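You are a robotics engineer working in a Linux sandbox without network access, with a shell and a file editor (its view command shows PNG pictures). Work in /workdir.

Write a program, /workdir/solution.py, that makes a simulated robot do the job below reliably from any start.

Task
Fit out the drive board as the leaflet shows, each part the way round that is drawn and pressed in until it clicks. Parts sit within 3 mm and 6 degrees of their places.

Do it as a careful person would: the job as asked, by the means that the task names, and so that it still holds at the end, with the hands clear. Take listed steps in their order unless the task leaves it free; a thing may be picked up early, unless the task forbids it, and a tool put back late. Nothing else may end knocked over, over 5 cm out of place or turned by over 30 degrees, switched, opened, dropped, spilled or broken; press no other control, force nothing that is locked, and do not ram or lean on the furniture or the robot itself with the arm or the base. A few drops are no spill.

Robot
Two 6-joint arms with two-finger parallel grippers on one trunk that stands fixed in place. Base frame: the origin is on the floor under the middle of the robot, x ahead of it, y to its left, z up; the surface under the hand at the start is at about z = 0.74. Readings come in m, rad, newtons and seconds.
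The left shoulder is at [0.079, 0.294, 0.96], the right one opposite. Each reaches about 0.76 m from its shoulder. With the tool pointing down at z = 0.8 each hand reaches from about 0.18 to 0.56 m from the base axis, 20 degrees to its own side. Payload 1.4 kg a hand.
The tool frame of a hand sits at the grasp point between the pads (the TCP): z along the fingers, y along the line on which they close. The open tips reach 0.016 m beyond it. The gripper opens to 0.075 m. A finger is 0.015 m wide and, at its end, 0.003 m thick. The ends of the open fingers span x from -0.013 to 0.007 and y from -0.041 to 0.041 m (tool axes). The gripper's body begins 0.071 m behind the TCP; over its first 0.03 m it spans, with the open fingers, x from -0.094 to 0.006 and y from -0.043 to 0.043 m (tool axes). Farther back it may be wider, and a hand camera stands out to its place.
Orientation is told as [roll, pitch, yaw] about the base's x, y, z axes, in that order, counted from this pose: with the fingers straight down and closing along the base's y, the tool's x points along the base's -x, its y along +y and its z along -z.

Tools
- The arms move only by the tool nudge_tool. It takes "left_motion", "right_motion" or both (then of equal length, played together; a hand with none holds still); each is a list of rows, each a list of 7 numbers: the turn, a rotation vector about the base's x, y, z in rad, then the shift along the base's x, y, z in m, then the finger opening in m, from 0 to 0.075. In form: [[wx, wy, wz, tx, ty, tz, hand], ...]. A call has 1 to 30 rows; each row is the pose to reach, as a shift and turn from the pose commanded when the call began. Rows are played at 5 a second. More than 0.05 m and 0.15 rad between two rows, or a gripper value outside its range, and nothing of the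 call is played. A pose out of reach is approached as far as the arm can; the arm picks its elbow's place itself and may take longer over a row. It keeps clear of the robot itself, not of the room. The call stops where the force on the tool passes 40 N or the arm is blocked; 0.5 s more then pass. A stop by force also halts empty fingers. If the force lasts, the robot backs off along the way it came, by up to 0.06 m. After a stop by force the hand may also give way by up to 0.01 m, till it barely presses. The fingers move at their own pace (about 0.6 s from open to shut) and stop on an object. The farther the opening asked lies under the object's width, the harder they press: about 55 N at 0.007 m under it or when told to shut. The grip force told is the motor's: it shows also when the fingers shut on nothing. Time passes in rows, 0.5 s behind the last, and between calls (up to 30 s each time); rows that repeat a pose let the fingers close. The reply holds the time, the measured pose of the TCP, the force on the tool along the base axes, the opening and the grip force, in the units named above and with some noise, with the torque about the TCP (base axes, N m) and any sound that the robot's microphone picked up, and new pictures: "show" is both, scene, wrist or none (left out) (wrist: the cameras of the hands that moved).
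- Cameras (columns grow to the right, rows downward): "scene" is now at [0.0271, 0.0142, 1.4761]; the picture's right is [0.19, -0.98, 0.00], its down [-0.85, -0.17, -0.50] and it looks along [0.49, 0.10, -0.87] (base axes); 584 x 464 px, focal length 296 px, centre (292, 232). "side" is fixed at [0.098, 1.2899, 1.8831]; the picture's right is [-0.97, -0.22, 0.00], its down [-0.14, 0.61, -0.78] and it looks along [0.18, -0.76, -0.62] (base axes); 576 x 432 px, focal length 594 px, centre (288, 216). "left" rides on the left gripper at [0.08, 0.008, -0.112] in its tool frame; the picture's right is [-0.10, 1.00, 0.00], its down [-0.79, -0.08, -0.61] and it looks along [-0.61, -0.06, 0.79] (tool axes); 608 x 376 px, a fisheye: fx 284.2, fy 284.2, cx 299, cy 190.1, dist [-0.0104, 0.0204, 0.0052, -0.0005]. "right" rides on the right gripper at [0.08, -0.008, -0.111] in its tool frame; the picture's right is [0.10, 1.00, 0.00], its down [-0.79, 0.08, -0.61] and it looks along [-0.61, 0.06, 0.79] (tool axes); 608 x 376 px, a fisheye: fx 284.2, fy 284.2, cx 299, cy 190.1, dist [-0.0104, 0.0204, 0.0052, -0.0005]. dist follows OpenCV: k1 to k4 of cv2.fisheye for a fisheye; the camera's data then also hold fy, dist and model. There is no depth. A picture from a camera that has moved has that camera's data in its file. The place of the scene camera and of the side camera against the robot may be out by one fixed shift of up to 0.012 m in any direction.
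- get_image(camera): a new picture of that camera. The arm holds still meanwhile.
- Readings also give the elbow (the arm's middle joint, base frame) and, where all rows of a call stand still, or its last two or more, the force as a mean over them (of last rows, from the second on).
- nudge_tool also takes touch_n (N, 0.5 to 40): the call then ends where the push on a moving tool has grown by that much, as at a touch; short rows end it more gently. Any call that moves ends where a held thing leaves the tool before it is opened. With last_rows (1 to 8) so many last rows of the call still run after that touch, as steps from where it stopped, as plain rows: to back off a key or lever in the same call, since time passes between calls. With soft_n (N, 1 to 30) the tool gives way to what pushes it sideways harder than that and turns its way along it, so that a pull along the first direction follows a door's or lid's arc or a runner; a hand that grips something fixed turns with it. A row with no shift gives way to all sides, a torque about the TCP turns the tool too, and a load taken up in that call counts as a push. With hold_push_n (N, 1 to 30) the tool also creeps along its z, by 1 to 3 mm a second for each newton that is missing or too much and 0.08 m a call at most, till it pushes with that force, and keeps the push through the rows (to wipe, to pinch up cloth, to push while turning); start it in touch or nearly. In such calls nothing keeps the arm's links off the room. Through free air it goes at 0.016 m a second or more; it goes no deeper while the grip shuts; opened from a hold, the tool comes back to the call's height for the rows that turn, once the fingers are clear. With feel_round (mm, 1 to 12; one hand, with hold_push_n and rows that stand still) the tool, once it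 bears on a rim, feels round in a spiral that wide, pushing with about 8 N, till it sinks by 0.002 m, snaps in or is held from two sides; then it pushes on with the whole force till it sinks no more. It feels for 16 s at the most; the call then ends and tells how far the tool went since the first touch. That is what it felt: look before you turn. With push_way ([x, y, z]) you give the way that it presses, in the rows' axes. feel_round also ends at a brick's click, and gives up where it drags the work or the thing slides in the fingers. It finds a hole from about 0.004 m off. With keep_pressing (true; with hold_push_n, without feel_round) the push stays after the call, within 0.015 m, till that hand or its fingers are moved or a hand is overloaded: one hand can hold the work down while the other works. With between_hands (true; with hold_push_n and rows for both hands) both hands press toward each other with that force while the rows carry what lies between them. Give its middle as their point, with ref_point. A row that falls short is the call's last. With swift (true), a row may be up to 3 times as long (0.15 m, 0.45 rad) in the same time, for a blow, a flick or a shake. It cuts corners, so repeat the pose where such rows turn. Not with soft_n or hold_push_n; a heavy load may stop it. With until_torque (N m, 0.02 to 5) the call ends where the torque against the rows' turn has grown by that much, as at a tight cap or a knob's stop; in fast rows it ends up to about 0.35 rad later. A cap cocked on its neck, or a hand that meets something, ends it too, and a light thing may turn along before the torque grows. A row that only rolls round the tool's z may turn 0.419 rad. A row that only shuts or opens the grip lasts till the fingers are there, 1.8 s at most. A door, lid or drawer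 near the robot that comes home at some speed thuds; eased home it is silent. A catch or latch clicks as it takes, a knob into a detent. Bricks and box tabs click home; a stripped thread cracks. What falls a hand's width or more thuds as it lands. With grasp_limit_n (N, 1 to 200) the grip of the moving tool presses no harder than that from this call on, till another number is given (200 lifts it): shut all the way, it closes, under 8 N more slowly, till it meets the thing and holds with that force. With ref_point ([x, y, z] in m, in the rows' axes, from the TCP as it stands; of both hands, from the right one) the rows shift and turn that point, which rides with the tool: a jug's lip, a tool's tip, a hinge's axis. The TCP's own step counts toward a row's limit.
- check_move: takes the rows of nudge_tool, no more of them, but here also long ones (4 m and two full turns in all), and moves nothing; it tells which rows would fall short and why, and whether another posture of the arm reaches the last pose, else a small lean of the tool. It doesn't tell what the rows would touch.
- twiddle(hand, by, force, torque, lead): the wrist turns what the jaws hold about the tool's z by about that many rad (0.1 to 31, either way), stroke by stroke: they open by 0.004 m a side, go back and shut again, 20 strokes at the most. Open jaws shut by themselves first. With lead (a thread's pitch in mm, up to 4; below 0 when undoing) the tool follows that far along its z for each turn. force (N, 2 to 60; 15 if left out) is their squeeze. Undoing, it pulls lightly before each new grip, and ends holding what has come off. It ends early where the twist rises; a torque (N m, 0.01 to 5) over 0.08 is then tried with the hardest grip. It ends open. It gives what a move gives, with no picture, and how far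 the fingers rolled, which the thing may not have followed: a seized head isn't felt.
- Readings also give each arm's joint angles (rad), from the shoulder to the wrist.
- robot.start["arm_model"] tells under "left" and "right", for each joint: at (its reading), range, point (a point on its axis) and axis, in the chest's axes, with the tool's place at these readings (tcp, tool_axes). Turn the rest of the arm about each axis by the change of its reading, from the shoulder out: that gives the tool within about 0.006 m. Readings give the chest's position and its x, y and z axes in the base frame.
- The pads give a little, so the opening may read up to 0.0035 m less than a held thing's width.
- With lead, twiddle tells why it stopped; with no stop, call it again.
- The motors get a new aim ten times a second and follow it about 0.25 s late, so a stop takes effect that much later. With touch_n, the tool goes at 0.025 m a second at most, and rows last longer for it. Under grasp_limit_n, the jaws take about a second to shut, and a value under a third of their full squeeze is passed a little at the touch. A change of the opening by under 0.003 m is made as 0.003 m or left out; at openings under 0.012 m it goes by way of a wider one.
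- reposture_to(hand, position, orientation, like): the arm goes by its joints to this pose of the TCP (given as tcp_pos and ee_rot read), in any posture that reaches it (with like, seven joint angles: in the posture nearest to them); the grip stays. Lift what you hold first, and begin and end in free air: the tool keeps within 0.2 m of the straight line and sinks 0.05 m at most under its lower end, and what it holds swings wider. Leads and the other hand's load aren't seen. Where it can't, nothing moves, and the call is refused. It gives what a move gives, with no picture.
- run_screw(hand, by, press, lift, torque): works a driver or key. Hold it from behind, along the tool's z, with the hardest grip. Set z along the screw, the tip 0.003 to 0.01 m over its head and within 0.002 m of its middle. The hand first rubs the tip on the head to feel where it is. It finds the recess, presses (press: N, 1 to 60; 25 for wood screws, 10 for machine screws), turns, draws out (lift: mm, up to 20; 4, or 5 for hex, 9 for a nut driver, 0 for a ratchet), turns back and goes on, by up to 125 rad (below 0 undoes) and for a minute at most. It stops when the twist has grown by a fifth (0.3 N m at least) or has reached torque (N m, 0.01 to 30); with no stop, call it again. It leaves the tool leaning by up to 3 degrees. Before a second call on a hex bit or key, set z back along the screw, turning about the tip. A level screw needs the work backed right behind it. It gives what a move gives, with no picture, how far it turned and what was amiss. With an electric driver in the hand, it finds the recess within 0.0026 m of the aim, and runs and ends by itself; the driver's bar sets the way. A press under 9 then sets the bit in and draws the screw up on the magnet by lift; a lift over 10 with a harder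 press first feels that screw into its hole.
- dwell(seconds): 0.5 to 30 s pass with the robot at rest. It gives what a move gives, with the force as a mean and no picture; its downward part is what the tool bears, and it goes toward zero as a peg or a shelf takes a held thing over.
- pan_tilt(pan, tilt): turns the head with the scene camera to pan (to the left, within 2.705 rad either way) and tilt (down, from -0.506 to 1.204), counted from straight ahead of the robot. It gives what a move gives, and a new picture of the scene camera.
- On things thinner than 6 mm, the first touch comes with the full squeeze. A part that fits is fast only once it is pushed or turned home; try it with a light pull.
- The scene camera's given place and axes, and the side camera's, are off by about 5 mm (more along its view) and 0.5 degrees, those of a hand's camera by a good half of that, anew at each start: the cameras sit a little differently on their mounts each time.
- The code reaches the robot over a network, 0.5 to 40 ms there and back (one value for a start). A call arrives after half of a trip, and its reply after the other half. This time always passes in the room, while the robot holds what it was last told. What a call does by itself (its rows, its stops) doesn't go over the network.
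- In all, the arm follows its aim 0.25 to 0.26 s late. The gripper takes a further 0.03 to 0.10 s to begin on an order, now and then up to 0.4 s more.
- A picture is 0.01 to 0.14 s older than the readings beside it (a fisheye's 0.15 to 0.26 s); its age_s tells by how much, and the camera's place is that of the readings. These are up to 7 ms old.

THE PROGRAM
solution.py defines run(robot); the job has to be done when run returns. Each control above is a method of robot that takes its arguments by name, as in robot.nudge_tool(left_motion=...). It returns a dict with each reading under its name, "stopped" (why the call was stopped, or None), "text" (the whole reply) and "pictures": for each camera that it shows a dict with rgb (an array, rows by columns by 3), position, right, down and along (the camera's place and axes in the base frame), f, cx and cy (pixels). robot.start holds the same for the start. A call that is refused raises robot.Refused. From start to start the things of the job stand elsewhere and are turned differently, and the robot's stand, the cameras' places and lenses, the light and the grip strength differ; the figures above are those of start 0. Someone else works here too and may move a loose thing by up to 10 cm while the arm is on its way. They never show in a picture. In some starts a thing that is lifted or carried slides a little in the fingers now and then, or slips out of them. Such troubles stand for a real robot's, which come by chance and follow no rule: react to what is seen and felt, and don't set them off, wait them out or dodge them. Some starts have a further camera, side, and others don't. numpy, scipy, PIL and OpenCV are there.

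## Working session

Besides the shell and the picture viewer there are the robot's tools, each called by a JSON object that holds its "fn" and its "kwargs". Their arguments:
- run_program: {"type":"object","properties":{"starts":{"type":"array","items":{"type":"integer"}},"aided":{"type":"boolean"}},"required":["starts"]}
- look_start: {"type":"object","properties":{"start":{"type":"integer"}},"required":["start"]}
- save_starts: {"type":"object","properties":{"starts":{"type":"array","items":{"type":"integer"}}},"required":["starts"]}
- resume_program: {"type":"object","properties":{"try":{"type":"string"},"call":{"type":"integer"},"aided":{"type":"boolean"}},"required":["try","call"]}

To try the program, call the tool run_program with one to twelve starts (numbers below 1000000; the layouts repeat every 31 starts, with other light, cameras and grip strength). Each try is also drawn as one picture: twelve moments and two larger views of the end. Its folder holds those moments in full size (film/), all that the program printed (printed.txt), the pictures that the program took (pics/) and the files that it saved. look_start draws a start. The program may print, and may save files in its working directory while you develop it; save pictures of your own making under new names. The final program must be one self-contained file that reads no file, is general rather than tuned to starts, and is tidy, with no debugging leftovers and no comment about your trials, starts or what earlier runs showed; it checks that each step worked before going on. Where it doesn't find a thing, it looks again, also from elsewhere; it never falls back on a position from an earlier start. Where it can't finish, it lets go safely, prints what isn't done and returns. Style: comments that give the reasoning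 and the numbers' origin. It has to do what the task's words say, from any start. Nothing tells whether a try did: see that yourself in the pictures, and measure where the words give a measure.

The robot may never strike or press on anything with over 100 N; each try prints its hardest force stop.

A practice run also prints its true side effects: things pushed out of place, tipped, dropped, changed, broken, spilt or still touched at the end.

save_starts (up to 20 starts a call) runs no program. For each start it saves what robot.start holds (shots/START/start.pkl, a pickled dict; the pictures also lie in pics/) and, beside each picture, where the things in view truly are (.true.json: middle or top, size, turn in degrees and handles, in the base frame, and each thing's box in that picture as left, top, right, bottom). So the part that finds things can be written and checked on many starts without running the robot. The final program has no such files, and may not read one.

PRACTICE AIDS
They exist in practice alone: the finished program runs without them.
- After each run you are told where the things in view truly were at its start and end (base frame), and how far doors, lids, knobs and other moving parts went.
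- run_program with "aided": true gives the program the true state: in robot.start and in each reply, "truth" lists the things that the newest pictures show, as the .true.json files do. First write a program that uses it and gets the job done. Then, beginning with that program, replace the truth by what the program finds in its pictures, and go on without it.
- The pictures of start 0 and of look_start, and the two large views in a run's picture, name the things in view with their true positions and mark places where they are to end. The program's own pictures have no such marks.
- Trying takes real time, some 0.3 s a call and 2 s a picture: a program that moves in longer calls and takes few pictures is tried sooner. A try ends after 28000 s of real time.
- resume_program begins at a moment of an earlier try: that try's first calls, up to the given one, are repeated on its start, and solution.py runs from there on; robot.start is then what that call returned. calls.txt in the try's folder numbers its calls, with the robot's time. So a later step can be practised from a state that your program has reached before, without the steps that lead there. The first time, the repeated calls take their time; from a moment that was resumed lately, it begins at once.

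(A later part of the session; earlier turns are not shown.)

```bash
cd /workdir && cat src/g_bench.py src/h_travel.py
```

```text
# ---------------------------------------------------------------- what is where

# The robot's own mounting slab and the feet of its arms, in the base frame.
ROBOT = Shape([box((-70, 175), 930, (740, 880), "grey", edges=False)]
              + [box((0, 125), about(y, 120), (880, 1050), "grey", edges=False) for y in (-300, 300)])
# The work area about the board, in its frame. Beside it stand the tools of other jobs, up to 0.1 m tall.
AREA = np.array([(-0.26, -0.44), (0.25, 0.4)])
NEIGHBOURS = Shape([box((-140, 400), ys, (-28, 72), "grey", edges=False) for ys in ((-800, -455), (425, 800))])
MAT = Shape([box((-240, 150), (-440, 280), (-29, -28), "mat", edges=False)])
NEXT_TABLE = Shape([box((-255, 400), (303, 800), (-29, -28), "white", edges=False)])
LEAFLET_SLOPE = np.tan(60 * DEG)
# What there is to find, the big things first, since they explain much of the pictures.
WANTED = {TRAY: 1, HOLDER: 1, STAND: 1, CARD: 1, RED: 3, PURPLE: 3, BLUE: 1, GREEN: 1, YELLOW: 1, JUMPER: 1, RELAY: 2}
# Agreement with the pictures from which a thing is still there, is believed when new, and is sought no further.
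PRESENT, CONVINCING, CERTAIN = 0.13, 0.3, 0.62
# Turns that leave a part's outline nearly as it is. Only a driver's stripe and a relay's label and blades tell them apart.
LOOKALIKES = {RED: HALF_TURN, PURPLE: HALF_TURN, RELAY: QUARTER_TURN}
ANY_WAY = Rotation.random(700, random_state=1).as_matrix()  # no way of lying is much over 20 degrees from one of these


class Thing:
    def __init__(self, kind, T):
        self.kind, self.T, self.seat = kind, T, None
        self.sure = True  # False once a picture has shown that it isn't here any more
        self.facing = 0  # the evidence so far that it is this way round

    @property
    def middle(self):
        return carry(self.T, self.kind.middle)

    def check_way_round(self, views, others):
        """Weigh the colours for this pose against those for its lookalike. Tells if that has turned it round."""
        if self.kind not in LOOKALIKES:
            return False
        shape, other = self.kind.shape, self.T @ LOOKALIKES[self.kind]
        for view in views:
            patch = Patch(view, self.middle, self.kind.radius, MM, others, size=40)
            self.facing += patch.preference(shape, self.T, other)
            self.facing += 0.25 * (patch.best(shape, self.T)[1] - patch.best(shape, other)[1])
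        if self.facing >= 0:
            return False
        self.T, self.facing = other, -self.facing
        return True


def settled(kind, T):
    """The nearest pose in which a part lies still on the bench."""
    rest = max(kind.rests, key=lambda pair: pair[0][2, :3] @ T[2, :3])[0]
    R = Rotation.align_vectors([EZ], [T[:3, :3] @ rest[2, :3]])[0].as_matrix() @ T[:3, :3]
    return pose(R, np.r_[(carry(T, kind.middle) - R @ kind.middle)[:2], BENCH + rest[2, 3]])


def bench_grid(xs, ys):
    return np.stack(np.broadcast_arrays(xs[:, None], ys[None], BENCH), -1)


class Bench:
    """The robot's knowledge of the work place. All poses are in one frame, which is tied to the board once found."""

    def __init__(self):
        self.board, self.things, self.ground = None, [], Relief([(ROBOT, np.eye(4))])
        self.views = []  # the pictures that were taken since a thing was last moved

    def loose(self):
        return [t for t in self.things if t.kind.grips and not t.seat]

    def lacks(self, kind):
        return WANTED[kind] - sum(t.kind is kind for t in self.things)

    def is_filled(self, seat):
        return any(t.seat is seat for t in self.things)

    def take(self, thing):
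        self.things.remove(thing)
        self.views = []

    def scene(self, *without):
        return [(BOARD, self.board), (NEXT_TABLE, self.board)] + [(t.kind.shape, t.T) for t in self.things if t not in without]

    def relief(self, *without, seated=()):
        if self.board is None:
            return self.ground
        return Relief(self.scene(*without) + [(seat.kind.shape, self.board @ seat.T) for seat in seated], self.ground.heights)

    def find_board(self, view):
        """The board's place to about 0.02 m, from the head's camera. Most of the bench ahead is mat."""
        ahead = bench_grid(np.arange(0.3, 0.65, 0.01), np.arange(-0.4, 0.3, 0.01)).reshape(-1, 3)
        view.rgb = view.raw * np.float32(PALETTE[MAT_FACE] / usual_colour(view.sample(view.project(ahead), view.raw)))
        T = pose(p=(0.5, 0, BENCH + BOARD_HEIGHT))
        for reach, turns in ((0.25, [0]), (0.04, range(-9, 10, 3))):
            patch = Patch(view, T[:3, 3], 0.17, reach, size=45)
            mean, _, T = max((patch.slide(BOARD, twisted(T, np.r_[EZ * a * DEG, 0, 0, 0])) for a in turns),
                             key=lambda match: match[1])
        self.board = T
        return mean

    def find_leaflets(self, view):
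        """The leaflets are big white sheets on ramps behind the board. The head's camera shows where their feet are."""
        step = 4 * MM
        xs, ys = self.board[0, 3] + np.arange(0.13, 0.45, step), self.board[1, 3] + np.arange(-0.6, 0.268, step)
        lightness, redness, _ = np.moveaxis(tone(view.sample(view.project(bench_grid(xs, ys)))) - LOOK_TONES[MAT_FACE, 0], -1, 0)
        _, labels, stats, _ = cv2.connectedComponentsWithStats(np.uint8((redness > 0.08) & (lightness > -0.1)))
        sheets = (labels > 0) & (stats[labels, cv2.CC_STAT_AREA] * step ** 2 > 0.008)
        feet = median_filter(np.where(sheets.any(0), xs[sheets.argmax(0)], xs[-1]), 23, mode="nearest") - 6 * MM
        x, y = (corner + np.arange(size) * MM for corner, size in zip(Relief.CORNER, Relief.SIZE))
        ramps = np.clip((x[:, None] - np.interp(y, ys, feet, right=xs[-1])) * LEAFLET_SLOPE, 0, 0.3)
        self.ground = Relief([(ROBOT, np.eye(4)), (NEIGHBOURS, self.board)], np.float32(BENCH + ramps))

    def balance(self, view):
        """Scale the picture's colours so that the mat, and the board where it fills the view, look as usual."""
        height, width = view.raw.shape[:2]
        uv = np.stack(np.meshgrid(np.arange(5, width, 9), np.arange(5, height, 9)), -1).reshape(-1, 2)
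        uv = uv[view.shows(uv, 25)]
        faces = faces_of(cast(view.with_hand(self.scene() + [(MAT, self.board)]), view.T[:3, 3], view.rays(uv)))
        colours = view.raw[uv[:, 1], uv[:, 0]]
        on_mat, on_board = faces == MAT_FACE, faces == PCB_FACE
        if on_mat.sum() > 40:
            gain = PALETTE[MAT_FACE] / usual_colour(colours[on_mat])
        elif on_board.sum() > 40:
            gain = view.gain * PALETTE[PCB_FACE, 1] / np.median(colours[on_board, 1] * view.gain[1])
        else:
            gain = view.gain
        if view.reliable_gain:
            # From picture to picture only the exposure changes, and by less than a third.
            gain = view.gain * np.clip(np.mean(gain / view.gain), 0.75, 1.33)
        view.rgb = view.raw * np.float32(gain)
        return gain

    def aim_at_board(self, view):
        """Turn a camera whose direction is some degrees off till the board is where the picture shows it."""
        for reach in (0.07, 0.015):
            patch = Patch(view, self.board[:3, 3], 0.17, reach, size=50)
            sight = unit(self.board[:3, 3] - view.T[:3, 3])
            rolls = [turn(sight * a * reach / 0.07 * DEG) for a in range(-8, 9, 2)]
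            found = [(patch.best(BOARD, pose(R @ self.board[:3, :3], self.board[:3, 3])), R) for R in rolls]
            (_, _, pixel), roll = max(found, key=lambda pair: pair[0][1])
            view.T = pose(roll.T @ turn(np.cross(view.rays(pixel)[0], sight)) @ view.T[:3, :3], view.T[:3, 3])

    def locate_camera(self, arm, view, reaches):
        """Fit the board in a hand's picture. That gives the camera's true pose, which the arm learns from. Tells if it did."""
        tool = view.T @ inverse(arm.mount)
        lever = np.eye(6)
        lever[3:, :3] = np.cross(self.board[:3, 3] - tool[:3, 3], np.eye(3))
        doubt, things = 4 * arm.errors.doubt(view.reading), self.scene()[2:]
        fit = fit_edges([view], BOARD, self.board, np.linalg.inv(lever @ doubt @ lever.T), things, reaches)
        if fit.share < 0.3 and fit.count > 100:
            # Now and then the hand is a centimetre off, and the fit has caught on the wrong edges.
            doubt += np.linalg.inv(stiffness(1, 4))
            wide = fit_edges([view], BOARD, self.board, np.linalg.inv(lever @ doubt @ lever.T), things, (20, 10, 5, 2))
            fit = wide if wide.share > fit.share + 0.08 else fit
        if fit.share > 0.2 and fit.share * fit.count > 40:
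            view.T = self.board @ inverse(fit.T) @ view.T
            covariance = np.linalg.inv(lever.T @ fit.information @ lever + stiffness(30, 100))
            arm.errors.learn(view.reading, view.T @ inverse(arm.mount), covariance)
            arm.local = twist_between(arm.errors.true(view.reading), view.T @ inverse(arm.mount))
            return True
        return False

    def spots(self, view, kind):
        """Points on the bench or the board where a picture shows a kind's colour unexplained, with their strength."""
        height, width = view.raw.shape[:2]
        uv = np.stack(np.meshgrid(np.arange(0, width, 2), np.arange(0, height, 2)), -1)
        rays, tones = view.rays(uv), tone(view.rgb[::2, ::2])
        hits = cast(view.with_hand(self.scene()), view.T[:3, 3], rays)
        depth = np.minimum(hits[0], (BENCH - view.T[2, 3]) / np.minimum(rays[:, 2], -1e-3))
        points = view.T[:3, 3] + rays * (depth + 0.008 / np.minimum(rays[:, 2], -0.3))[:, None]
        on_board = carry(inverse(self.board), points)[:, :2]
        usable = ((on_board > AREA[0]) & (on_board < AREA[1])).all(1) & (hits[1] < len(self.scene()))
        usable = view.shows(uv) & (usable & (self.ground.room(points[:, None], 1) > 0)).reshape(uv.shape[:2])
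        face = 2 * MATERIALS.index(kind.colour)
        own = np.maximum(likeness(tones, face), likeness(tones, face + 1))
        other = ordinariness(tones, faces_of(hits).reshape(uv.shape[:2]))
        blur = 0.007 * view.f[0] / 2 / max(1.2 * (view.T[2, 3] - BENCH), 0.15)
        strength = cv2.GaussianBlur(np.float32(usable * own / (own + 3 * other + 0.2)), (0, 0), blur)
        peaks = (strength == cv2.dilate(strength, np.ones((7, 7)))) & (strength > 0.08) & usable
        return [(strength.flat[k], points[k]) for k in np.flatnonzero(peaks)]

    def best_views(self, kind, point):
        """Up to three near pictures in which little hides a point."""
        radius, worth = 0.6 * min(kind.radius, 0.04), []
        ring = point + radius * np.array([(0, 0, 0.3), (1, 0, 0), (-1, 0, 0), (0, 1, 0), (0, -1, 0)])
        for view in self.views:
            to = ring - view.T[:3, 3]
            depth = cast(view.with_hand(self.scene()), view.T[:3, 3], unit(to))[0]
            seen = view.shows(view.project(ring), 5) & (depth > np.linalg.norm(to, axis=1) - radius)
            worth.append(seen.mean() ** 3 / np.linalg.norm(to[0]))
        return [self.views[k] for k in np.argsort(worth)[::-1][:3] if worth[k] > 0.3 * max(worth)]

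    def slots(self, kind):
        """Poses in which a part may stand upright in something."""
        if kind is CARD:
            in_stand = [t.T @ way @ IN_STAND for t in self.things if t.kind is STAND for way in (np.eye(4), HALF_TURN)]
            return in_stand + [self.board @ SEATS[0].T]
        return [self.board @ seat.T for seat in SEATS if seat.kind is kind]

    def is_slotted(self, kind, T):
        return T[2, 2] > 0.97 and any(gap(T, slot)[0] < 0.014 for slot in self.slots(kind))

    def best_fit(self, kind, views, guesses, prior):
        """Fit each guess and choose the best. Outside a slot, a pose that cuts into something counts less."""
        others, relief, found = self.scene(), self.relief(), []
        core = kind.middle + 0.88 * (outline_of(kind) - kind.middle)
        for T in guesses:
            T = fit_part(views, kind, T, prior, others, (6, 3)).T
            sunk = 0 if self.is_slotted(kind, T) else max(-relief.room(carry(T, core), 0) - MM, 0)
            found.append((agreement(views, kind, T, others) - min(sunk / 0.015, 0.4), T))
        return max(found, key=lambda pair: pair[0])

    def examine(self, kind, point, views):
        """How well the pictures agree with a thing lying near a point, or standing in a slot there, and its pose."""
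        guesses = [T for T in self.slots(kind) if np.linalg.norm((T[:3, 3] - point)[:2]) < kind.radius]
        for view in views[:2]:
            found = []
            for rest, _ in kind.distinct_rests:
                middle = carry(rest, kind.middle)
                patch = Patch(view, np.r_[point[:2], BENCH + middle[2]], kind.radius, max(0.02, 0.9 * kind.radius), self.scene())
                # Steps of heading that move the thing's ends by about 6 mm.
                for heading in np.linspace(0, 2 * np.pi, 4 * int(kind.radius / 0.004), endpoint=False):
                    T = pose(turn(EZ * heading), np.r_[point[:2], BENCH]) @ shifted(rest, -middle * [1, 1, 0])
                    found.append(patch.slide(kind.shape, T)[1:])
            guesses += [T for _, T in sorted(found, key=lambda guess: -guess[0])[:4]]
        return self.best_fit(kind, views, guesses, stiffness((0.5, 0.5, 8), (4, 4, 0.7)))

    def examine_freely(self, kind, point, views, lying):
        """The same for a part that leans on something or has fallen on the board. Two pictures give its height."""
        patches = [Patch(view, point, kind.radius, 0.02, self.scene(), size=14) for view in views[:2]]
        guesses = []
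        for R in ANY_WAY:
            T = pose(R, point - R @ kind.middle)
            normal, pull, total = 0.02 * np.eye(3), 0.02 * point, 0
            for patch in patches:
                _, score, pixel = patch.best(kind.shape, T)
                ray = patch.view.rays(pixel)[0]
                across = np.eye(3) - np.outer(ray, ray)
                normal, pull, total = normal + across, pull + across @ patch.view.T[:3, 3], total + score
            T = shifted(T, np.linalg.solve(normal, pull) - point)
            guesses.append((total, shifted(T, EZ * max(BENCH - carry(T, kind.shape.corners)[:, 2].min(), 0))))
        guesses = [T for _, T in sorted(guesses, key=lambda guess: -guess[0])[:10]] + [lying, shifted(lying, 3 * MM * EZ)]
        prior = stiffness(8, 3)
        return self.best_fit(kind, views, [fit_part(views, kind, T, prior, self.scene(), (6,)).T for T in guesses], prior)

    def search(self, kind, hints):
        """The poses at which the pictures show things of a kind that are not known yet, the clearest first."""
        count, found, tried = self.lacks(kind), [], []
        known = [t.middle for t in self.things if t.kind.colour == kind.colour]
        spots = sorted(((*spot, view) for view in self.views for spot in self.spots(view, kind)), key=lambda spot: -spot[0])

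        def is_new(point, others, apart=0.8 * kind.radius):
            return all(np.linalg.norm((point - other)[:2]) > apart for other in others)

        def distinct():
            found.sort(key=lambda match: -match[0])
            middles = [carry(match[1], kind.middle) for match in found]
            return [match for k, match in enumerate(found) if is_new(middles[k], known + middles[:k])]

        for strength, point, source in [(0, hint, None) for hint in hints] + spots:
            certain = [carry(T, kind.middle) for score, T, *_ in distinct() if score > CERTAIN]
            if len(tried) < count + 4 and is_new(point, known + certain) and is_new(point, tried, 0.018):
                tried.append(point)
                if views := self.best_views(kind, point + 0.005 * EZ):
                    found.append((*self.examine(kind, point, views), point, views))
                    # If it was moved between the pictures, they disagree. One of them will do if it is very clear.
                    if strength > 0.3 and found[-1][0] < CONVINCING and views != [source] and source is self.views[-1]:
                        score, T = self.examine(kind, point, [source])
                        found += [(score, T, point, [source])] * int(score > CERTAIN)
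        relief = self.relief()
        for score, T, point, views in sorted(found, key=lambda match: -match[0])[:count + 2] if kind.grips else ():
            settling = [match for match in distinct() if match[0] > (CONVINCING if self.is_slotted(kind, match[1]) else CERTAIN)]
            wanted = sum(match[0] > score or self.is_slotted(kind, match[1]) for match in settling) < count
            if wanted and relief.room(carry(T, outline_of(kind)) * [1, 1, 0] + EZ * (BENCH + MM), 3) < 0:
                # More freedom lets a wrong pose fit better too, so a part is only taken to lean if that is clearly better.
                score, T = self.examine_freely(kind, carry(T, kind.middle) if score > CONVINCING else point, views, T)
                found.append((score - 0.06, T, point, views))
        return [(score, T, views) for score, T, _, views in distinct()]

    def review(self):
        """Find again what has moved, and find what is lacking."""
        doubted = [t for t in self.things if not t.sure]
        if any(t.kind is CARD and not t.seat and t.T[2, 2] > 0.95 for t in doubted):
            doubted += [t for t in self.things if t.kind is STAND]
        self.things = [t for t in self.things if t not in doubted]
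        for kind in filter(self.lacks, WANTED):
            before = [t for t in doubted if t.kind is kind]
            hints = [t.middle for t in before] + [t.middle for t in self.things if (kind, t.kind) == (CARD, STAND)]
            for score, T, views in self.search(kind, hints)[:self.lacks(kind)]:
                if score > CONVINCING:
                    thing = Thing(kind, T)
                    thing.seat = next((t.seat for t in before if np.linalg.norm(t.middle - thing.middle) < 3 * MM), None)
                    thing.check_way_round(views, self.scene())
                    self.things.append(thing)


@functools.cache
def outline_of(kind):
    return surface_points(kind.shape.solids, 5)


def fit_part(views, kind, T, prior, others, reaches):
    """fit_edges with the prior taken about the part's middle and not about its origin."""
    lever = np.eye(6)
    lever[3:, :3] = np.cross(T[:3, :3] @ kind.middle, np.eye(3))
    return fit_edges(views, kind.shape, T, lever.T @ prior @ lever, others, reaches)


def agreement(views, kind, T, others):
    """How well a pose explains the pictures, by its colours and by its edges."""
    colours, edges = [], []
    for view in views:
        colours.append(Patch(view, carry(T, kind.middle), kind.radius, MM, others).best(kind.shape, T)[0])
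        found = Edges(view, kind.shape, T, others, 2)
        edges.append(found.match(T, 1.0)[1][found.sharp])
    return 0.2 * np.mean(colours) + np.hstack(edges).sum() / max(len(np.hstack(edges)), 20)


# Slips of a part in the jaws, in the tool's frame: turns about the pads' middle, and shifts, mostly out of the jaws.
SLIPS = np.array([shifted(turned(np.eye(4), EY * a * DEG, 8 * MM * EZ), np.array([x, 0, z]) * MM)
                  for a in range(-30, 31, 10) for x in (-5, 0, 5) for z in (-4, 0, 4, 8)])


# ---------------------------------------------------------------- getting about


def drawn_in(arm, T, most, bend=0.3):
    """The pose drawn toward the shoulder as far as the reach demands, or None if that takes more than so much (m)."""
    inward = -outward(arm.side, T[:3, 3])[:, 0]
    return next((P for way in np.linspace(0, most, 16) if arm.ease(P := shifted(T, way * inward), bend) > 0), None)


def raised(arm, T, height):
    """A pose over T to swing from. The wrist's friction shifts the command by millimetres, so reach is left to spare."""
    if T[2, 3] >= height and arm.ease(T, SWINGING_BEND) > 0:
        return T
    return drawn_in(arm, shifted(T, EZ * max(height - T[2, 3], 0)), 0.15, SWINGING_BEND)


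def lift(arm, height):
    """Slowly straight up, and a little toward the shoulder if the reach ends there."""
    above = shifted(arm.T, height * EZ)
    within = drawn_in(arm, above, 0.012, 1.5 * LEAST_BEND)
    arm.follow(between(arm.reading, arm.reading_for(above if within is None else within), 0.011))


def swing_between(side, A, B, bulge):
    """Readings from A to B in steps that a row may take. All joints turn evenly, with a bulge added on the way."""
    a, b = joints_for(side, A), joints_for(side, B)
    share = np.linspace(0, 1, 80)[:, None]
    joints = a + share * (b - a) + np.sin(np.pi * share) * bulge
    if slack(joints).min() < min(slack(a), slack(b), 0.1) - 0.01:
        return None
    way, last = [], A
    for T, ahead in itertools.pairwise(link_frames(side, q)[6] for q in joints[1:]):
        distance, angle = gap(last, ahead)
        if distance > 0.04 or angle > 0.13:
            way.append(last := T)
    return way + [B]


def is_free(relief, arm, T, hand):
    balls = arm_points(arm.side, joints_for(arm.side, T))
    return relief.room(carry(T, hand), 14) > 0.012 and relief.room(balls[balls[:, 0] > 0.2], 45) > 0.045


def apartness(arm, T, hand, other):
    """How much farther (m) than it should the arm at a pose stays from the other arm at a pose of its own."""
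    balls = [arm_points(a.side, joints_for(a.side, P)) for a, P in ((arm, T), (arm.other, other))]
    return min(cdist(*balls).min() - 0.12, cdist(carry(T, hand), balls[1]).min() - 0.065,
               hand_clearance(carry(inverse(other) @ T, hand), arm.other.opening) - 0.015)


def travel(arm, T, relief, jaws=None):
    """Up, across and down to a pose, at the least height that clears everything. The jaws move once the hand is up.

    If the direct ways are barred, as by the other arm, ever wider detours are tried.
    """
    hand = [*hand_points(arm.opening), *hand_points(arm.opening if jaws is None else jaws)]
    if arm.load:
        hand.append(carry(inverse(arm.hold), surface_points(arm.load.kind.shape.solids, 10)))
    hand, here, other, ends = np.vstack(hand), arm.T, arm.other.T, []
    # Where the hands are close at the start or at the goal, it is enough that they come no closer.
    least = min(0, *(apartness(arm, P, hand, other) - 0.003 for P in (here, T)))

    def is_clear(P):
        return is_free(relief, arm, P, hand) and apartness(arm, P, hand, other) > least

    for height in BENCH + np.array([0.05, 0.08, 0.11, 0.14, 0.18, 0.23, 0.3]):
        A, B = raised(arm, here, height), raised(arm, T, height)
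        if A is not None and B is not None and is_clear(A) and is_clear(B):
            if all(apartness(arm, P, hand, other) > least - 0.005 for P in between(here, A) + between(B, T)):
                ends.append((A, B))
    bulges = np.random.default_rng(0).normal(size=(120, 6)) * np.linspace(0.15, 0.6, 120)[:, None]
    for (A, B), bulge in [(pair, 0) for pair in ends] + list(zip(itertools.cycle(ends), bulges)):
        start, end = arm.reading if A is here else arm.reading_for(A), arm.errors.reading_for(B)
        across = swing_between(arm.side, start, end, bulge)
        if across and all(map(is_clear, map(arm.errors.true, across[-2::-1]))):
            arm.local = np.zeros(6)
            up = [] if A is here else between(arm.reading, start)
            down = [] if B is T else between(end, arm.reading_for(T), 0.03)
            if jaws is not None:
                arm.follow(up)
                up = []
            if arm.ease(T, SWINGING_BEND) < 0:
                arm.follow(up + across, jaws)
                up = across = []
            arm.follow(up + across + down, jaws)
            return
    raise Trouble(f"there is no free way for the {arm.name} arm")


def parking(side):
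    return pose(aimed(0.6 * side, 0), (0.27, 0.46 * side, 1.0))


LOOKING = attitudes(range(-135, 136, 15), range(-20, 71, 10), (0, 45, -45, 90, -90))
# Places in the camera's frame that lie in the upper half of its picture, clear of the fingers, and a cost for each.
SIGHTS, SIGHT_COSTS = (np.array(column) for column in zip(*[
    (distance * unit(np.array([right, -up, 1])), cost) for distance in (0.18, 0.22, 0.26, 0.3, 0.35)
    for right, up, cost in ((0, 0.21, 0), (0, 0.42, 0.3), (0.4, 0.25, 0.5), (-0.4, 0.25, 0.5))]))


def from_side(heading, slope, distance):
    """A wish for a camera that looks toward a heading, at a slope from straight down (degrees), from that far."""
    eye = -distance * aimed(heading * DEG, slope * DEG)[:, 2]
    return lambda offsets: np.linalg.norm(offsets - eye, axis=1) / 0.05


def viewpoint(arm, points, wish, relief, scene, rivals):
    """The best tool pose for seeing some points past a scene, clear of the other arm at each of its rival poses.

    The wish gives the cost of camera places, counted from the points' middle. The hand stays higher than the
    tallest loose thing, the card in its stand, in case that has been moved.
    """
    middle, hand = points.mean(0), np.vstack(hand_points(WIDEST))
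    tools = poses(LOOKING[:, None], middle - carry(arm.mount, SIGHTS) @ LOOKING.transpose(0, 2, 1))
    eyes, ease = (tools @ arm.mount)[:, :3, 3], arm.ease(tools)
    cost = wish(eyes - middle) + np.tile(SIGHT_COSTS, len(LOOKING)) + np.abs(tools[:, 2, 1]) + np.exp(-np.abs(ease) / 0.2)
    order = np.flatnonzero(ease > 0.12)
    rough = carry_all(tools[order], hand[::9])
    free = (relief.room(rough, 18) > 0.02) & (rough[..., 2].min(1) > BENCH + 0.08)
    for other in rivals:
        free[free] = hand_clearance(carry(inverse(other), rough[free]), arm.other.opening) > 0.055
    best, least = None, np.inf
    for k in sorted(order[free], key=cost.__getitem__)[:400]:
        if cost[k] >= least:
            break
        to = points - eyes[k]
        total = cost[k] + 5 * (cast(scene, eyes[k], unit(to))[0] < np.linalg.norm(to, axis=1)).mean()
        if total < least and is_free(relief, arm, shifted(tools[k], -0.01 * EZ), hand):
            if all(apartness(arm, tools[k], hand, other) > 0.035 for other in rivals):
                best, least = tools[k], total
    if best is None:
        raise Trouble(f"the {arm.name} hand finds no place to look from")
    return best
```

```bash
cd /workdir && cat src/e_arm.py; cat t40.py; cat rec.py dbg.py
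```

```text
# ---------------------------------------------------------------- the arms
# Lengths and joint ranges are those of robot.start["arm_model"]. Joints are counted here as: swing of the arm's
# plane, shoulder, elbow, wrist pitch, wrist yaw and roll.

SIDES = dict(left=1, right=-1)
DOWN = np.diag([-1.0, 1.0, -1.0])
UPPER_ARM, FOREARM, FOREARM_BEND = 0.264, np.hypot(0.245, 0.06), np.arctan2(0.06, 0.245)
LINKS = np.array([(0, 0, 0), (0.02, 0, 0), (0, 0, UPPER_ARM), (0.245, 0, 0.06), (0, 0, -0.074), (0, 0, 0)])
AXES = np.array([EZ, EY, EY, EY, EX, EZ])
ZEROS = np.array([0, 0, np.pi / 2, np.pi / 2, 0, 0])
WRIST_TO_TOOL = pose(DOWN, (-0.044, 0, -0.1663))
LOWEST = np.array([-2.58, -1.535, FOREARM_BEND, -1.535, -1.535, -2.059])
HIGHEST = np.array([2.58, 2.059, 3.054, 1.535, 1.535, 2.059])
# Rough masses (kg) and their places in each link. They only give the pattern of the sag, whose size is fitted.
MASSES = np.array([0, 1.24, 0.85, 0.46, 0.35, 0.6])
MASS_PLACES = np.array([(0, 0, 0), (0, 0, 0.13), (0.12, 0, 0.055), (0.02, 0, -0.05), (0, 0, -0.03), (0, 0, -0.085)])
# Torque per angle (N m / rad) by which a joint is held off its aim, from the readings while pressing on the board.
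JOINT_STIFFNESS = np.array([370, 370, 370, 12, 12, 12])
# With the elbow straighter than this (rad), millimetres of reach are big turns of the joints, and the arm bounces.
LEAST_BEND, SWINGING_BEND = 0.14, 0.42
WIDEST = 0.075


def shoulder(side):
    return np.array([0.06, 0.3 * side, 0.96])


def aimed(heading, lean):
    """The tool's axes with the fingers leaning from straight down toward the heading, camera underneath."""
    return turn(EZ * heading) @ turn(-EY * lean) @ DOWN


def attitudes(headings, leans, rolls=(0,)):
    """The same for all pairings of some angles (degrees), and rolled about the fingers."""
    return np.array([aimed(h * DEG, a * DEG) @ turn(EZ * r * DEG) for h, a, r in itertools.product(headings, leans, rolls)])


def outward(side, point):
    """The turn that points the base's x from a shoulder toward a point."""
    x, y, _ = point - shoulder(side)
    return turn(EZ * np.arctan2(y, x))


def link_frames(side, q):
    frames = [pose(p=shoulder(side))]
    for link, axis, angle in zip(LINKS, AXES, q - ZEROS):
        frames.append(frames[-1] @ pose(turn(axis * angle), link))
    return np.array(frames[1:] + [frames[-1] @ WRIST_TO_TOOL])


def joints_for(side, T):
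    """Joint angles for a tool pose or a stack of them. Beyond its reach the elbow comes out straight."""
    wrist = T @ inverse(WRIST_TO_TOOL)
    x, y, z = np.moveaxis(wrist[..., :3, 3] - shoulder(side), -1, 0)
    swing = np.arctan2(y, x)
    c, s = np.cos(swing)[..., None], np.sin(swing)[..., None]
    out, across = c * wrist[..., 0, :] + s * wrist[..., 1, :], c * wrist[..., 1, :] - s * wrist[..., 0, :]
    pitch = np.arctan2(out[..., 2], wrist[..., 2, 2])
    r, z = np.hypot(x, y) - 0.02 + 0.074 * np.sin(pitch), z + 0.074 * np.cos(pitch)
    bend = np.arccos(np.clip((r * r + z * z - UPPER_ARM ** 2 - FOREARM ** 2) / (2 * UPPER_ARM * FOREARM), -1, 1))
    lift = np.arctan2(r, z) - np.arctan2(FOREARM * np.sin(bend), UPPER_ARM + FOREARM * np.cos(bend))
    elbow = bend + FOREARM_BEND
    return np.stack([swing, lift, elbow, pitch + np.pi - lift - elbow,
                     np.arcsin(np.clip(-across[..., 2], -1, 1)), np.arctan2(across[..., 0], across[..., 1])], -1)


def slack(q, bend=0.3):
    """How far (rad) a posture is from the nearest joint stop. The elbow counts from a bend short of straight."""
    return np.minimum(q - LOWEST - [0, 0, bend, 0, 0, 0], HIGHEST - q).min(-1)


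class Errors:
    """How one arm's true tool pose differs from its readings, learnt from its camera's views of the board.

    Each joint has an offset, a sag under its load, play that the load takes up, and a scale error. The arm's foot may
    be shifted, and the tool a little shifted and turned on the wrist.
    """

    USUAL = np.r_[np.zeros(6), 0, 0.0005, 0.0005, 0.0045, 0.0125, 0, np.zeros(21)]
    SPREAD = np.r_[0.02, 0.02, 0.02, 0.04, 0.04, 0.04, 1e-6, 0.001, 0.001, 0.004, 0.006, 0.006, np.full(6, 0.003),
                   np.full(6, 0.003), 0.008, 0.008, 0.003, np.full(3, 0.005), np.full(3, 0.0007)]
    # What the model leaves unexplained, from one posture to the next.
    SCATTER = np.diag(np.r_[np.full(3, 0.15 * DEG), np.full(3, 0.5 * MM)] ** 2)

    def __init__(self, side):
        self.side, self.values, self.sights = side, self.USUAL.copy(), []
        self.covariance = np.diag(self.SPREAD ** 2)

    def posture(self, reading):
        """The joint angles of a reading, and what each of a joint's four errors is multiplied with there."""
        q = joints_for(self.side, reading)
        frames = link_frames(self.side, q)[:6]
        places = np.array([carry(F, p) for F, p in zip(frames, MASS_PLACES)])
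        loads = np.array([np.cross(-9.81 * MASSES[j:] @ (places[j:] - F[:3, 3]), EZ) @ F[:3, :3] @ AXES[j]
                          for j, F in enumerate(frames)])
        return q, np.array([np.ones(6), loads, np.tanh(loads / 0.1), q - [0, 0.7, 1.6, 0.3, 0, 0]])

    def predict(self, q, factors):
        """The true tool pose, and its twist for a change of each value."""
        frames = link_frames(self.side, q + (self.values[:24].reshape(4, 6) * factors).sum(0))
        T = frames[6] @ pose(turn(self.values[27:30]), self.values[30:])
        axes = np.einsum("jab,jb->ja", frames[:6, :3, :3], AXES)
        by_joint = np.c_[axes, np.cross(axes, T[:3, 3] - frames[:6, :3, 3])].T
        slopes = np.hstack([by_joint * f for f in factors] + [np.eye(6)[:, 3:], np.kron(np.eye(2), T[:3, :3])])
        return shifted(T, self.values[24:27]), slopes

    def true(self, reading):
        return self.predict(*self.posture(reading))[0]

    def doubt(self, reading):
        slopes = self.predict(*self.posture(reading))[1]
        return slopes @ self.covariance @ slopes.T + self.SCATTER

    def joints_for(self, tools):
        """Roughly what the joints read at a true pose, or at a stack of them."""
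        return joints_for(self.side, pose(p=-self.values[24:27]) @ tools) - self.values[:6]

    def reading_for(self, T):
        reading = link_frames(self.side, self.joints_for(T))[6]
        for _ in range(3):
            reading = twisted(reading, twist_between(self.true(reading), T))
        return reading

    def learn(self, reading, T, covariance):
        """Take in one more measured tool pose and fit the values again; sights that don't agree count less."""
        self.sights.append((*self.posture(reading), T, np.linalg.inv(covariance + self.SCATTER)))
        for attempt in range(3):
            normal, pull = np.diag(self.SPREAD ** -2.0), (self.USUAL - self.values) / self.SPREAD ** 2
            for q, factors, seen, weight in self.sights:
                predicted, slopes = self.predict(q, factors)
                miss = twist_between(predicted, seen)
                weight = weight / (1 + (attempt > 0) * miss @ weight @ miss / 25)
                normal, pull = normal + slopes.T @ weight @ slopes, pull + slopes.T @ weight @ miss
            self.covariance = np.linalg.inv(normal)
            self.values = self.values + self.covariance @ pull


class Trouble(Exception):
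    """A step didn't go as planned; the caller looks again and tries anew."""


def between(A, B, step=0.04):
    """Poses from A to B in steps that a row may take."""
    twist = twist_between(A, B)
    count = int(max(np.linalg.norm(twist[3:]) / step, np.linalg.norm(twist[:3]) / (3 * step))) + 1
    return [twisted(A, twist * (k + 1) / count) for k in range(count)]


class Arm:
    """One arm. Poses that come in and go out are true ones; readings stay inside."""

    def __init__(self, robot, name):
        self.robot, self.name, self.side = robot, name, SIDES[name]
        self.errors, self.other = Errors(self.side), None
        self.jaws, self.gain, self.clicked, self.hindered = WIDEST, None, False, False
        self.local = np.zeros(6)  # what the newest picture adds to the learnt errors; good near this posture only
        # The thing in the jaws, the tool's pose in that thing's frame, the width held, and the planned hold's number.
        self.load = self.hold = self.width = self.meant = None
        self.take(robot.start)
        self.aim = self.reading  # the reading that the present command would lead to in free air
        self.mount = inverse(self.reading) @ View(robot.start["pictures"][name]).told

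    def take(self, reply):
        self.reply = reply
        R = Rotation.from_euler("xyz", reply[self.name + "_ee_rot"]).as_matrix() @ DOWN
        self.reading = pose(R, reply[self.name + "_tcp_pos"])
        self.opening = reply[self.name + "_width"]

    @property
    def T(self):
        return twisted(self.errors.true(self.reading), self.local)

    @property
    def load_pose(self):
        return self.T @ inverse(self.hold)

    @property
    def has_lost_load(self):
        return self.load is not None and self.opening < 4 * MM

    def check_load(self):
        """Jaws that have closed further but not shut hold the part in some other way, only good for setting it down."""
        if self.has_lost_load:
            raise Trouble(f"the {self.load.kind.name} has slipped out of the {self.name} hand")
        if self.load is not None and self.opening < self.width - 4 * MM:
            meant, self.meant, self.width = self.meant, None, round(self.opening + MM, 3)
            if meant is not None:
                raise Trouble(f"the {self.load.kind.name} has turned in the {self.name} hand")

    def reading_for(self, T):
        return self.errors.reading_for(twisted(T, -self.local))

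    def ease(self, tools, bend=0.3):
        """The slack of the posture for each of some true poses. The joints' stops are at their readings."""
        return slack(self.errors.joints_for(tools), bend)

    def eased(self, T, hold):
        """The pose T of what rides on the tool, tilted toward the arm by up to 4 degrees if the reach ends there."""
        tilted = (turned(T, -tilt * DEG * outward(self.side, T[:3, 3])[:, 1], T[:3, 3]) for tilt in range(5))
        return next((P for P in tilted if self.ease(P @ hold, 1.5 * LEAST_BEND) > 0), T)

    def play(self, aims, jaws=None, **options):
        self.jaws = self.jaws if jaws is None else float(np.clip(jaws, 0, WIDEST))
        rows = [[*map(float, twist_between(self.aim, T)), self.jaws] for T in aims]
        reply = self.robot.nudge_tool(**{self.name + "_motion": rows}, **options)
        self.take(reply)
        self.other.take(reply)
        self.clicked |= "snap" in str(reply.get("heard"))
        # A row that the arm can't reach ends the call, and only the reply's text tells so.
        short = re.search(r"out of reach.*?row (\d+)", reply["text"])
        self.hindered |= bool(short)
        self.aim = self.reading if reply["stopped"] else [self.aim, *aims][int(short[1]) - 1 if short else -1]

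    def wait(self, rows=1, jaws=None, **options):
        self.play([self.aim] * rows, jaws, **options)

    def follow(self, readings, jaws=None):
        """Go through poses in free air. Counting the rows from the last reading takes out the arm's droop."""
        while len(readings):
            self.aim = self.reading
            readings = between(self.aim, readings[0], 0.045) + readings[1:]
            angles = np.array([gap(self.aim, T)[1] for T in readings[:30]])
            count = (np.cumsum(angles > 1.6) == 0).sum()
            self.play(readings[:count], jaws)
            self.check_load()
            distance, angle = gap(self.reading, readings[count - 1])
            if self.reply["stopped"] or distance > 0.025 or angle > 0.12:
                raise Trouble(f"the {self.name} arm fell short of its way")
            readings = readings[count:]

    def go(self, T, step, within=0.01):
        """A straight move in free air. Corrections go 0.7 of the way only, as joints that break loose overshoot."""
        target = self.reading_for(T)
        if slack(joints_for(self.side, target), LEAST_BEND) < min(slack(joints_for(self.side, self.reading), LEAST_BEND), 0) - 0.005:
            raise Trouble(f"the {self.name} arm can't reach so far")
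        self.follow(between(self.reading, target, step))
        for _ in range(3):
            distance, angle = gap(self.reading, target)
            if distance > within or angle > 12 * within:
                self.follow([twisted(self.reading, 0.7 * twist_between(self.reading, target))])

    def back_off(self, way, step=0.015):
        """A straight move out of a contact, where the arm may lag behind its command."""
        self.play(between(self.aim, shifted(self.reading, way), step))

    def bearing(self, reading, point, force):
        """The aim at which the arm, held at that reading, pushes straight down through a point of the tool's frame.

        The wrist is thirty times softer than the big joints, so an aim straight below would wind it up and tilt the
        part. Each joint is instead aimed ahead by its share of the load.
        """
        q = joints_for(self.side, reading)
        frames = link_frames(self.side, q)[:6]
        levers = np.cross(np.einsum("jab,jb->ja", frames[:, :3, :3], AXES), carry(reading, point) - frames[:, :3, 3])
        return link_frames(self.side, q - force * levers[:, 2] / JOINT_STIFFNESS)[6]

    def press(self, home, point, forces, rocks):
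        """Push toward a pose, harder step by step and then rocking by some turns, till something clicks; then ease off."""
        home, force = self.reading_for(home), 0
        for most, rock in [(most, np.zeros(3)) for most in forces] + [(forces[-1], rock) for rock in rocks]:
            here = shifted(home, EZ * (self.reading[2, 3] - 2 * MM - home[2, 3]))
            here = turned(here, rock, carry(here, point))
            ramp = [self.bearing(here, point, f) for f in np.arange(most, force - 1, -3)[::-1]]
            self.play(between(self.aim, ramp[0], 0.01) + ramp[1:] + ramp[-1:] * 2)
            force = most
            if self.clicked or self.hindered or self.reply["stopped"]:
                break
        rest = home if self.clicked else shifted(home, EZ * max(self.reading[2, 3] + 3 * MM - home[2, 3], 0))
        self.play(between(self.aim, rest, 0.015))

    def picture(self):
        """A view from the hand's camera. One row of rest first, as the picture is 0.26 s older than the readings."""
        self.wait(show="wrist")
        self.check_load()
        view = View(self.reply["pictures"][self.name], gain=self.gain)
        view.reading, view.opening = self.reading, self.opening
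        self.place(view)
        return view

    def place(self, view):
        view.T = twisted(self.errors.true(view.reading), self.local) @ self.mount
        view.hand = seen_hand(inverse(self.mount), view.opening)

    def fit_mount(self, views):
        """The camera sits a few millimetres off its given place. Its own open fingers show where."""
        for view in views:
            view.T, view.hand = self.mount, []
        fingers = both_fingers(views[0].opening)
        self.mount = inverse(fit_edges(views, fingers, np.eye(4), stiffness(0.05, 3), (), (12, 6, 3)).T) @ self.mount


from t24 import *
for layout in map(int,sys.argv[1:]):
    rb,job,b=setup(layout); costs=[]
    def take(thing,pick,aside):
        if aside or pick.cost>7.5: print(f"  {layout} take {thing.kind.name} {pick.arm.name} {'aside' if aside else ''} {pick.cost:.1f} {desc(thing.T@pick.hold)}")
        if aside:
            plan=job.plan(thing); stages,onward,_=plan.staging; thing.T=stages[onward.argmin()]
        else:
            thing.seat=job.plan(thing).seat; thing.T=b.board@thing.seat.T; costs.append(round(pick.cost))
    def slide(thing,k):
        job.strokes.append(k); q=joints_for(k.arm.side,tips_at(k.axes[None],k.way))
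        print(f"  {layout} slide {thing.kind.name} at {np.round(thing.middle[:2]*1000)} {k.arm.name} F{k.force} c{k.cost:.1f} {desc(pose(k.axes,k.way[0]))[:14]} by {np.round(k.shift[:2]*1000)} elbow {q[:,2].min()-FOREARM_BEND:.2f} after {len(costs)}"); thing.T=shifted(thing.T,k.shift)
    job.take,job.slide=take,slide; job.survey=job.complete_survey=lambda:True; t0=time.time()
    job.work(); print(layout,len(costs),costs,round(time.time()-t0),flush=True)
import pickle,time
LOG=[]; STREAM=open('log.pkl','wb'); TIME_CAP=[1700]
class Cut(BaseException): pass
def keep(e):
    pickle.dump(e,STREAM); STREAM.flush()
    LOG.append(e if e[0]=='note' else (e[0],None,{k:v for k,v in e[2].items() if k not in('pictures','truth')}))
def note(*a): keep(('note',a))
class Recorder:
    def __init__(s,r): s.r=r; s.Refused=r.Refused; s.start=r.start; keep(('start',{},r.start))
    def __getattr__(s,n):
        f=getattr(s.r,n)
        def g(**k):
            d=f(**k); d['cpu']=time.process_time(); keep((n,k,d))
            if d['time_s']>TIME_CAP[0]: raise Cut()
            return d
        return g
def dump(): STREAM.close()
import traceback
U=np.array([DEG]*3+[MM]*3)
np.set_printoptions(precision=1,suppress=True,linewidth=220)
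VERB=[0]
def say(level,*a):
    if level<=VERB[0]: print(*a)
    note('say',' '.join(map(str,a)),level)
def desc(t): return f"lean {np.arccos(np.clip(-t[2,2],-1,1))/DEG:.0f} az {np.arctan2(t[1,2],t[0,2])/DEG:.0f} close {np.round(t[:3,1],1)} at {np.round(t[:3,3]*1000)}"
def wrap(cls,name):
    def deco(f):
        old=getattr(cls,name); setattr(cls,name,lambda *a,**k:f(old,*a,**k))
    return deco
def now(s): return f"t{s.arms[0].reply['time_s']:.0f}"
def logview(s,arm,view,tag=''):
    note('look',tag,arm.name,view.T,arm.mount,view.rgb.mean((0,1))/view.raw.mean((0,1)),arm.load and (arm.load.kind.name,arm.load_pose),s.bench.board,[(t.kind.name,t.T) for t in s.bench.things],arm.other.T,arm.other.load and (arm.other.load.kind.name,arm.other.load_pose),view.at)
@wrap(Arm,'picture')
def _(old,arm):
    v=old(arm); v.at=len(LOG)-1; v.arm=arm
    while LOG[v.at][0]=='note': v.at-=1
    return v
@wrap(Job,'survey')
def _(old,s):
    rv=Bench.review
    def first(b):
        for v in b.views: logview(s,v.arm,v,'survey')
        Bench.review=rv
        if not globals().get('NO_REVIEW'): rv(b)
    Bench.review=first; old(s)
@wrap(Bench,'search')
def _(old,b,kind,hints):
    r=old(b,kind,hints); n=b.lacks(kind); say(2,'  search',kind.name,n,[round(float(a),2) for a,*_ in r],[np.round(carry(T,kind.middle)*1000) for a,T,_ in r[:n]]); return r
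@wrap(Job,'look')
def _(old,s,arm):
    T0=arm.T; view=old(s,arm); logview(s,arm,view)
    say(3,f"  {now(s)} look {arm.name[0]} cam {twist_between(T0,arm.T)/U if view.placed else None}"); return view
@wrap(Job,'find_load')
def _(old,s,arm,earlier=0):
    watched=True; H0=arm.hold; r=old(s,arm,earlier); note('held',arm.name,watched,arm.load.kind.name,arm.T,H0,arm.hold,r)
    say(2 if arm.hold is not H0 else 3,f"  {now(s)} held{'2' if watched else '1'} {twist_between(arm.T@inverse(H0),arm.load_pose)/U} {r:.2f} w{arm.opening*1000:.1f}"); return r
@wrap(Job,'refit')
def _(old,s,arm,thing):
    T=thing.T; sc=old(s,arm,thing); say(2,f'  {now(s)} refit {twist_between(T,thing.T)/U} {sc:.2f} local {arm.local/U}'); note('part',thing.kind.name,thing.T); return sc
@wrap(Job,'grasp')
def _(old,s,arm,thing,T,number,span):
    try: old(s,arm,thing,T,number,span)
    finally: say(1,f"{now(s)} grasp {arm.name} {desc(arm.T)} w {span*1000:.1f}/{arm.opening*1000:.1f}")
@wrap(Job,'take')
def _(old,s,thing,pick,aside): say(1,f"{now(s)} take {thing.kind.name} {pick.arm.name} cost {pick.cost:.1f} {'aside' if aside else ''} at {np.round(thing.middle*1000)}"); old(s,thing,pick,aside)
@wrap(Job,'set_down')
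def _(old,s,arm,T): say(1,f"{now(s)} stage {desc(T@arm.hold)}"); old(s,arm,T)
@wrap(Job,'hand_over')
def _(old,s,arm,*a): say(1,f"{now(s)} pass"); old(s,arm,*a)
@wrap(Job,'slide')
def _(old,s,thing,k): say(0,f"{now(s)} slide {thing.kind.name} at {np.round(thing.middle[:2]*1000)} {k.arm.name} F{k.force} {desc(pose(k.axes,k.way[0]))} by {np.round(k.shift[:2]*1000)}"); old(s,thing,k)
@wrap(Job,'seek')
def _(old,s,kinds): say(0,f"{now(s)} seek {[k.name for k in kinds]}"); old(s,kinds)
@wrap(Job,'post_watcher')
def _(old,s,arm,T):
    r=old(s,arm,T); say(1 if r else 0,f"  watcher {r} eye {np.round(((arm.other.T@arm.other.mount)-T)[:3,3]*1000)} {desc(arm.other.T)}"); return r
@wrap(Job,'plug')
def _(old,s,arm,seat,goal):
    s.goal=goal; say(1,f"{now(s)} plug {seat.name} {arm.name} {desc(goal@arm.hold)}"); old(s,arm,seat,goal)
@wrap(Job,'line_up')
def _(old,s,arm,goal,*a):
    n=len(LOG); r=old(s,arm,goal,*a); say(1,f"  lined {twist_between(goal,arm.load_pose)/U} looks {sum(e[0]=='note' and e[1][0]=='look' for e in LOG[n:])}"); return r
@wrap(Job,'let_go')
def _(old,s,arm,T,*a):
    say(2,f"  let go at {twist_between(T,arm.load_pose)/U}")
    return old(s,arm,T,*a)
@wrap(Job,'recover')
def _(old,s):
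    say(1,f"{now(s)} TROUBLE {traceback.format_exc()[-200:]}"); old(s)
@wrap(Arm,'press')
def _(old,arm,home,point,forces,rocks):
    n=len(LOG); H=arm.reading_for(home); z0=twist_between(H,arm.reading)/U; old(arm,home,point,forces,rocks); txt=f'  press {arm.clicked} from {z0}'
    for e in LOG[n:]:
        if e[0]=='nudge_tool':
            d=e[2]; T=pose(Rotation.from_euler("xyz",d[arm.name+"_ee_rot"]).as_matrix()@DOWN,d[arm.name+'_tcp_pos'])
            txt+=f"\n     {twist_between(H,T)/U} F{np.array(d[arm.name+'_wrist_force'])} {d.get('heard') or ''} {d['stopped'] or ''}"
    say(2,txt)
    if not arm.clicked: say(0,f"t{arm.reply['time_s']:.0f} no click {arm.load.kind.name}")
@wrap(Arm,'play')
def _(old,arm,*a,**k):
    old(arm,*a,**k); d=arm.reply
    if 'out of reach' in d['text']: say(0 if 'meet' in d['text'] else 1,f"  !! t{d['time_s']:.0f} {arm.name} {d['text'][d['text'].index('out of reach')+44:][:60]}")
    if d['stopped'] or (d.get('heard') and 'snap' not in str(d['heard'])): say(0,f"  !! t{d['time_s']:.0f} {arm.name} {str(d['stopped'])[:90]} heard {d.get('heard')}")
real_run=run
def run(robot):
    try: real_run(Recorder(robot))
    except Cut: print('CUT')
    except Exception: print(traceback.format_exc()[-900:])
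    finally: dump(); print(f'cpu {time.process_time():.0f}')
```

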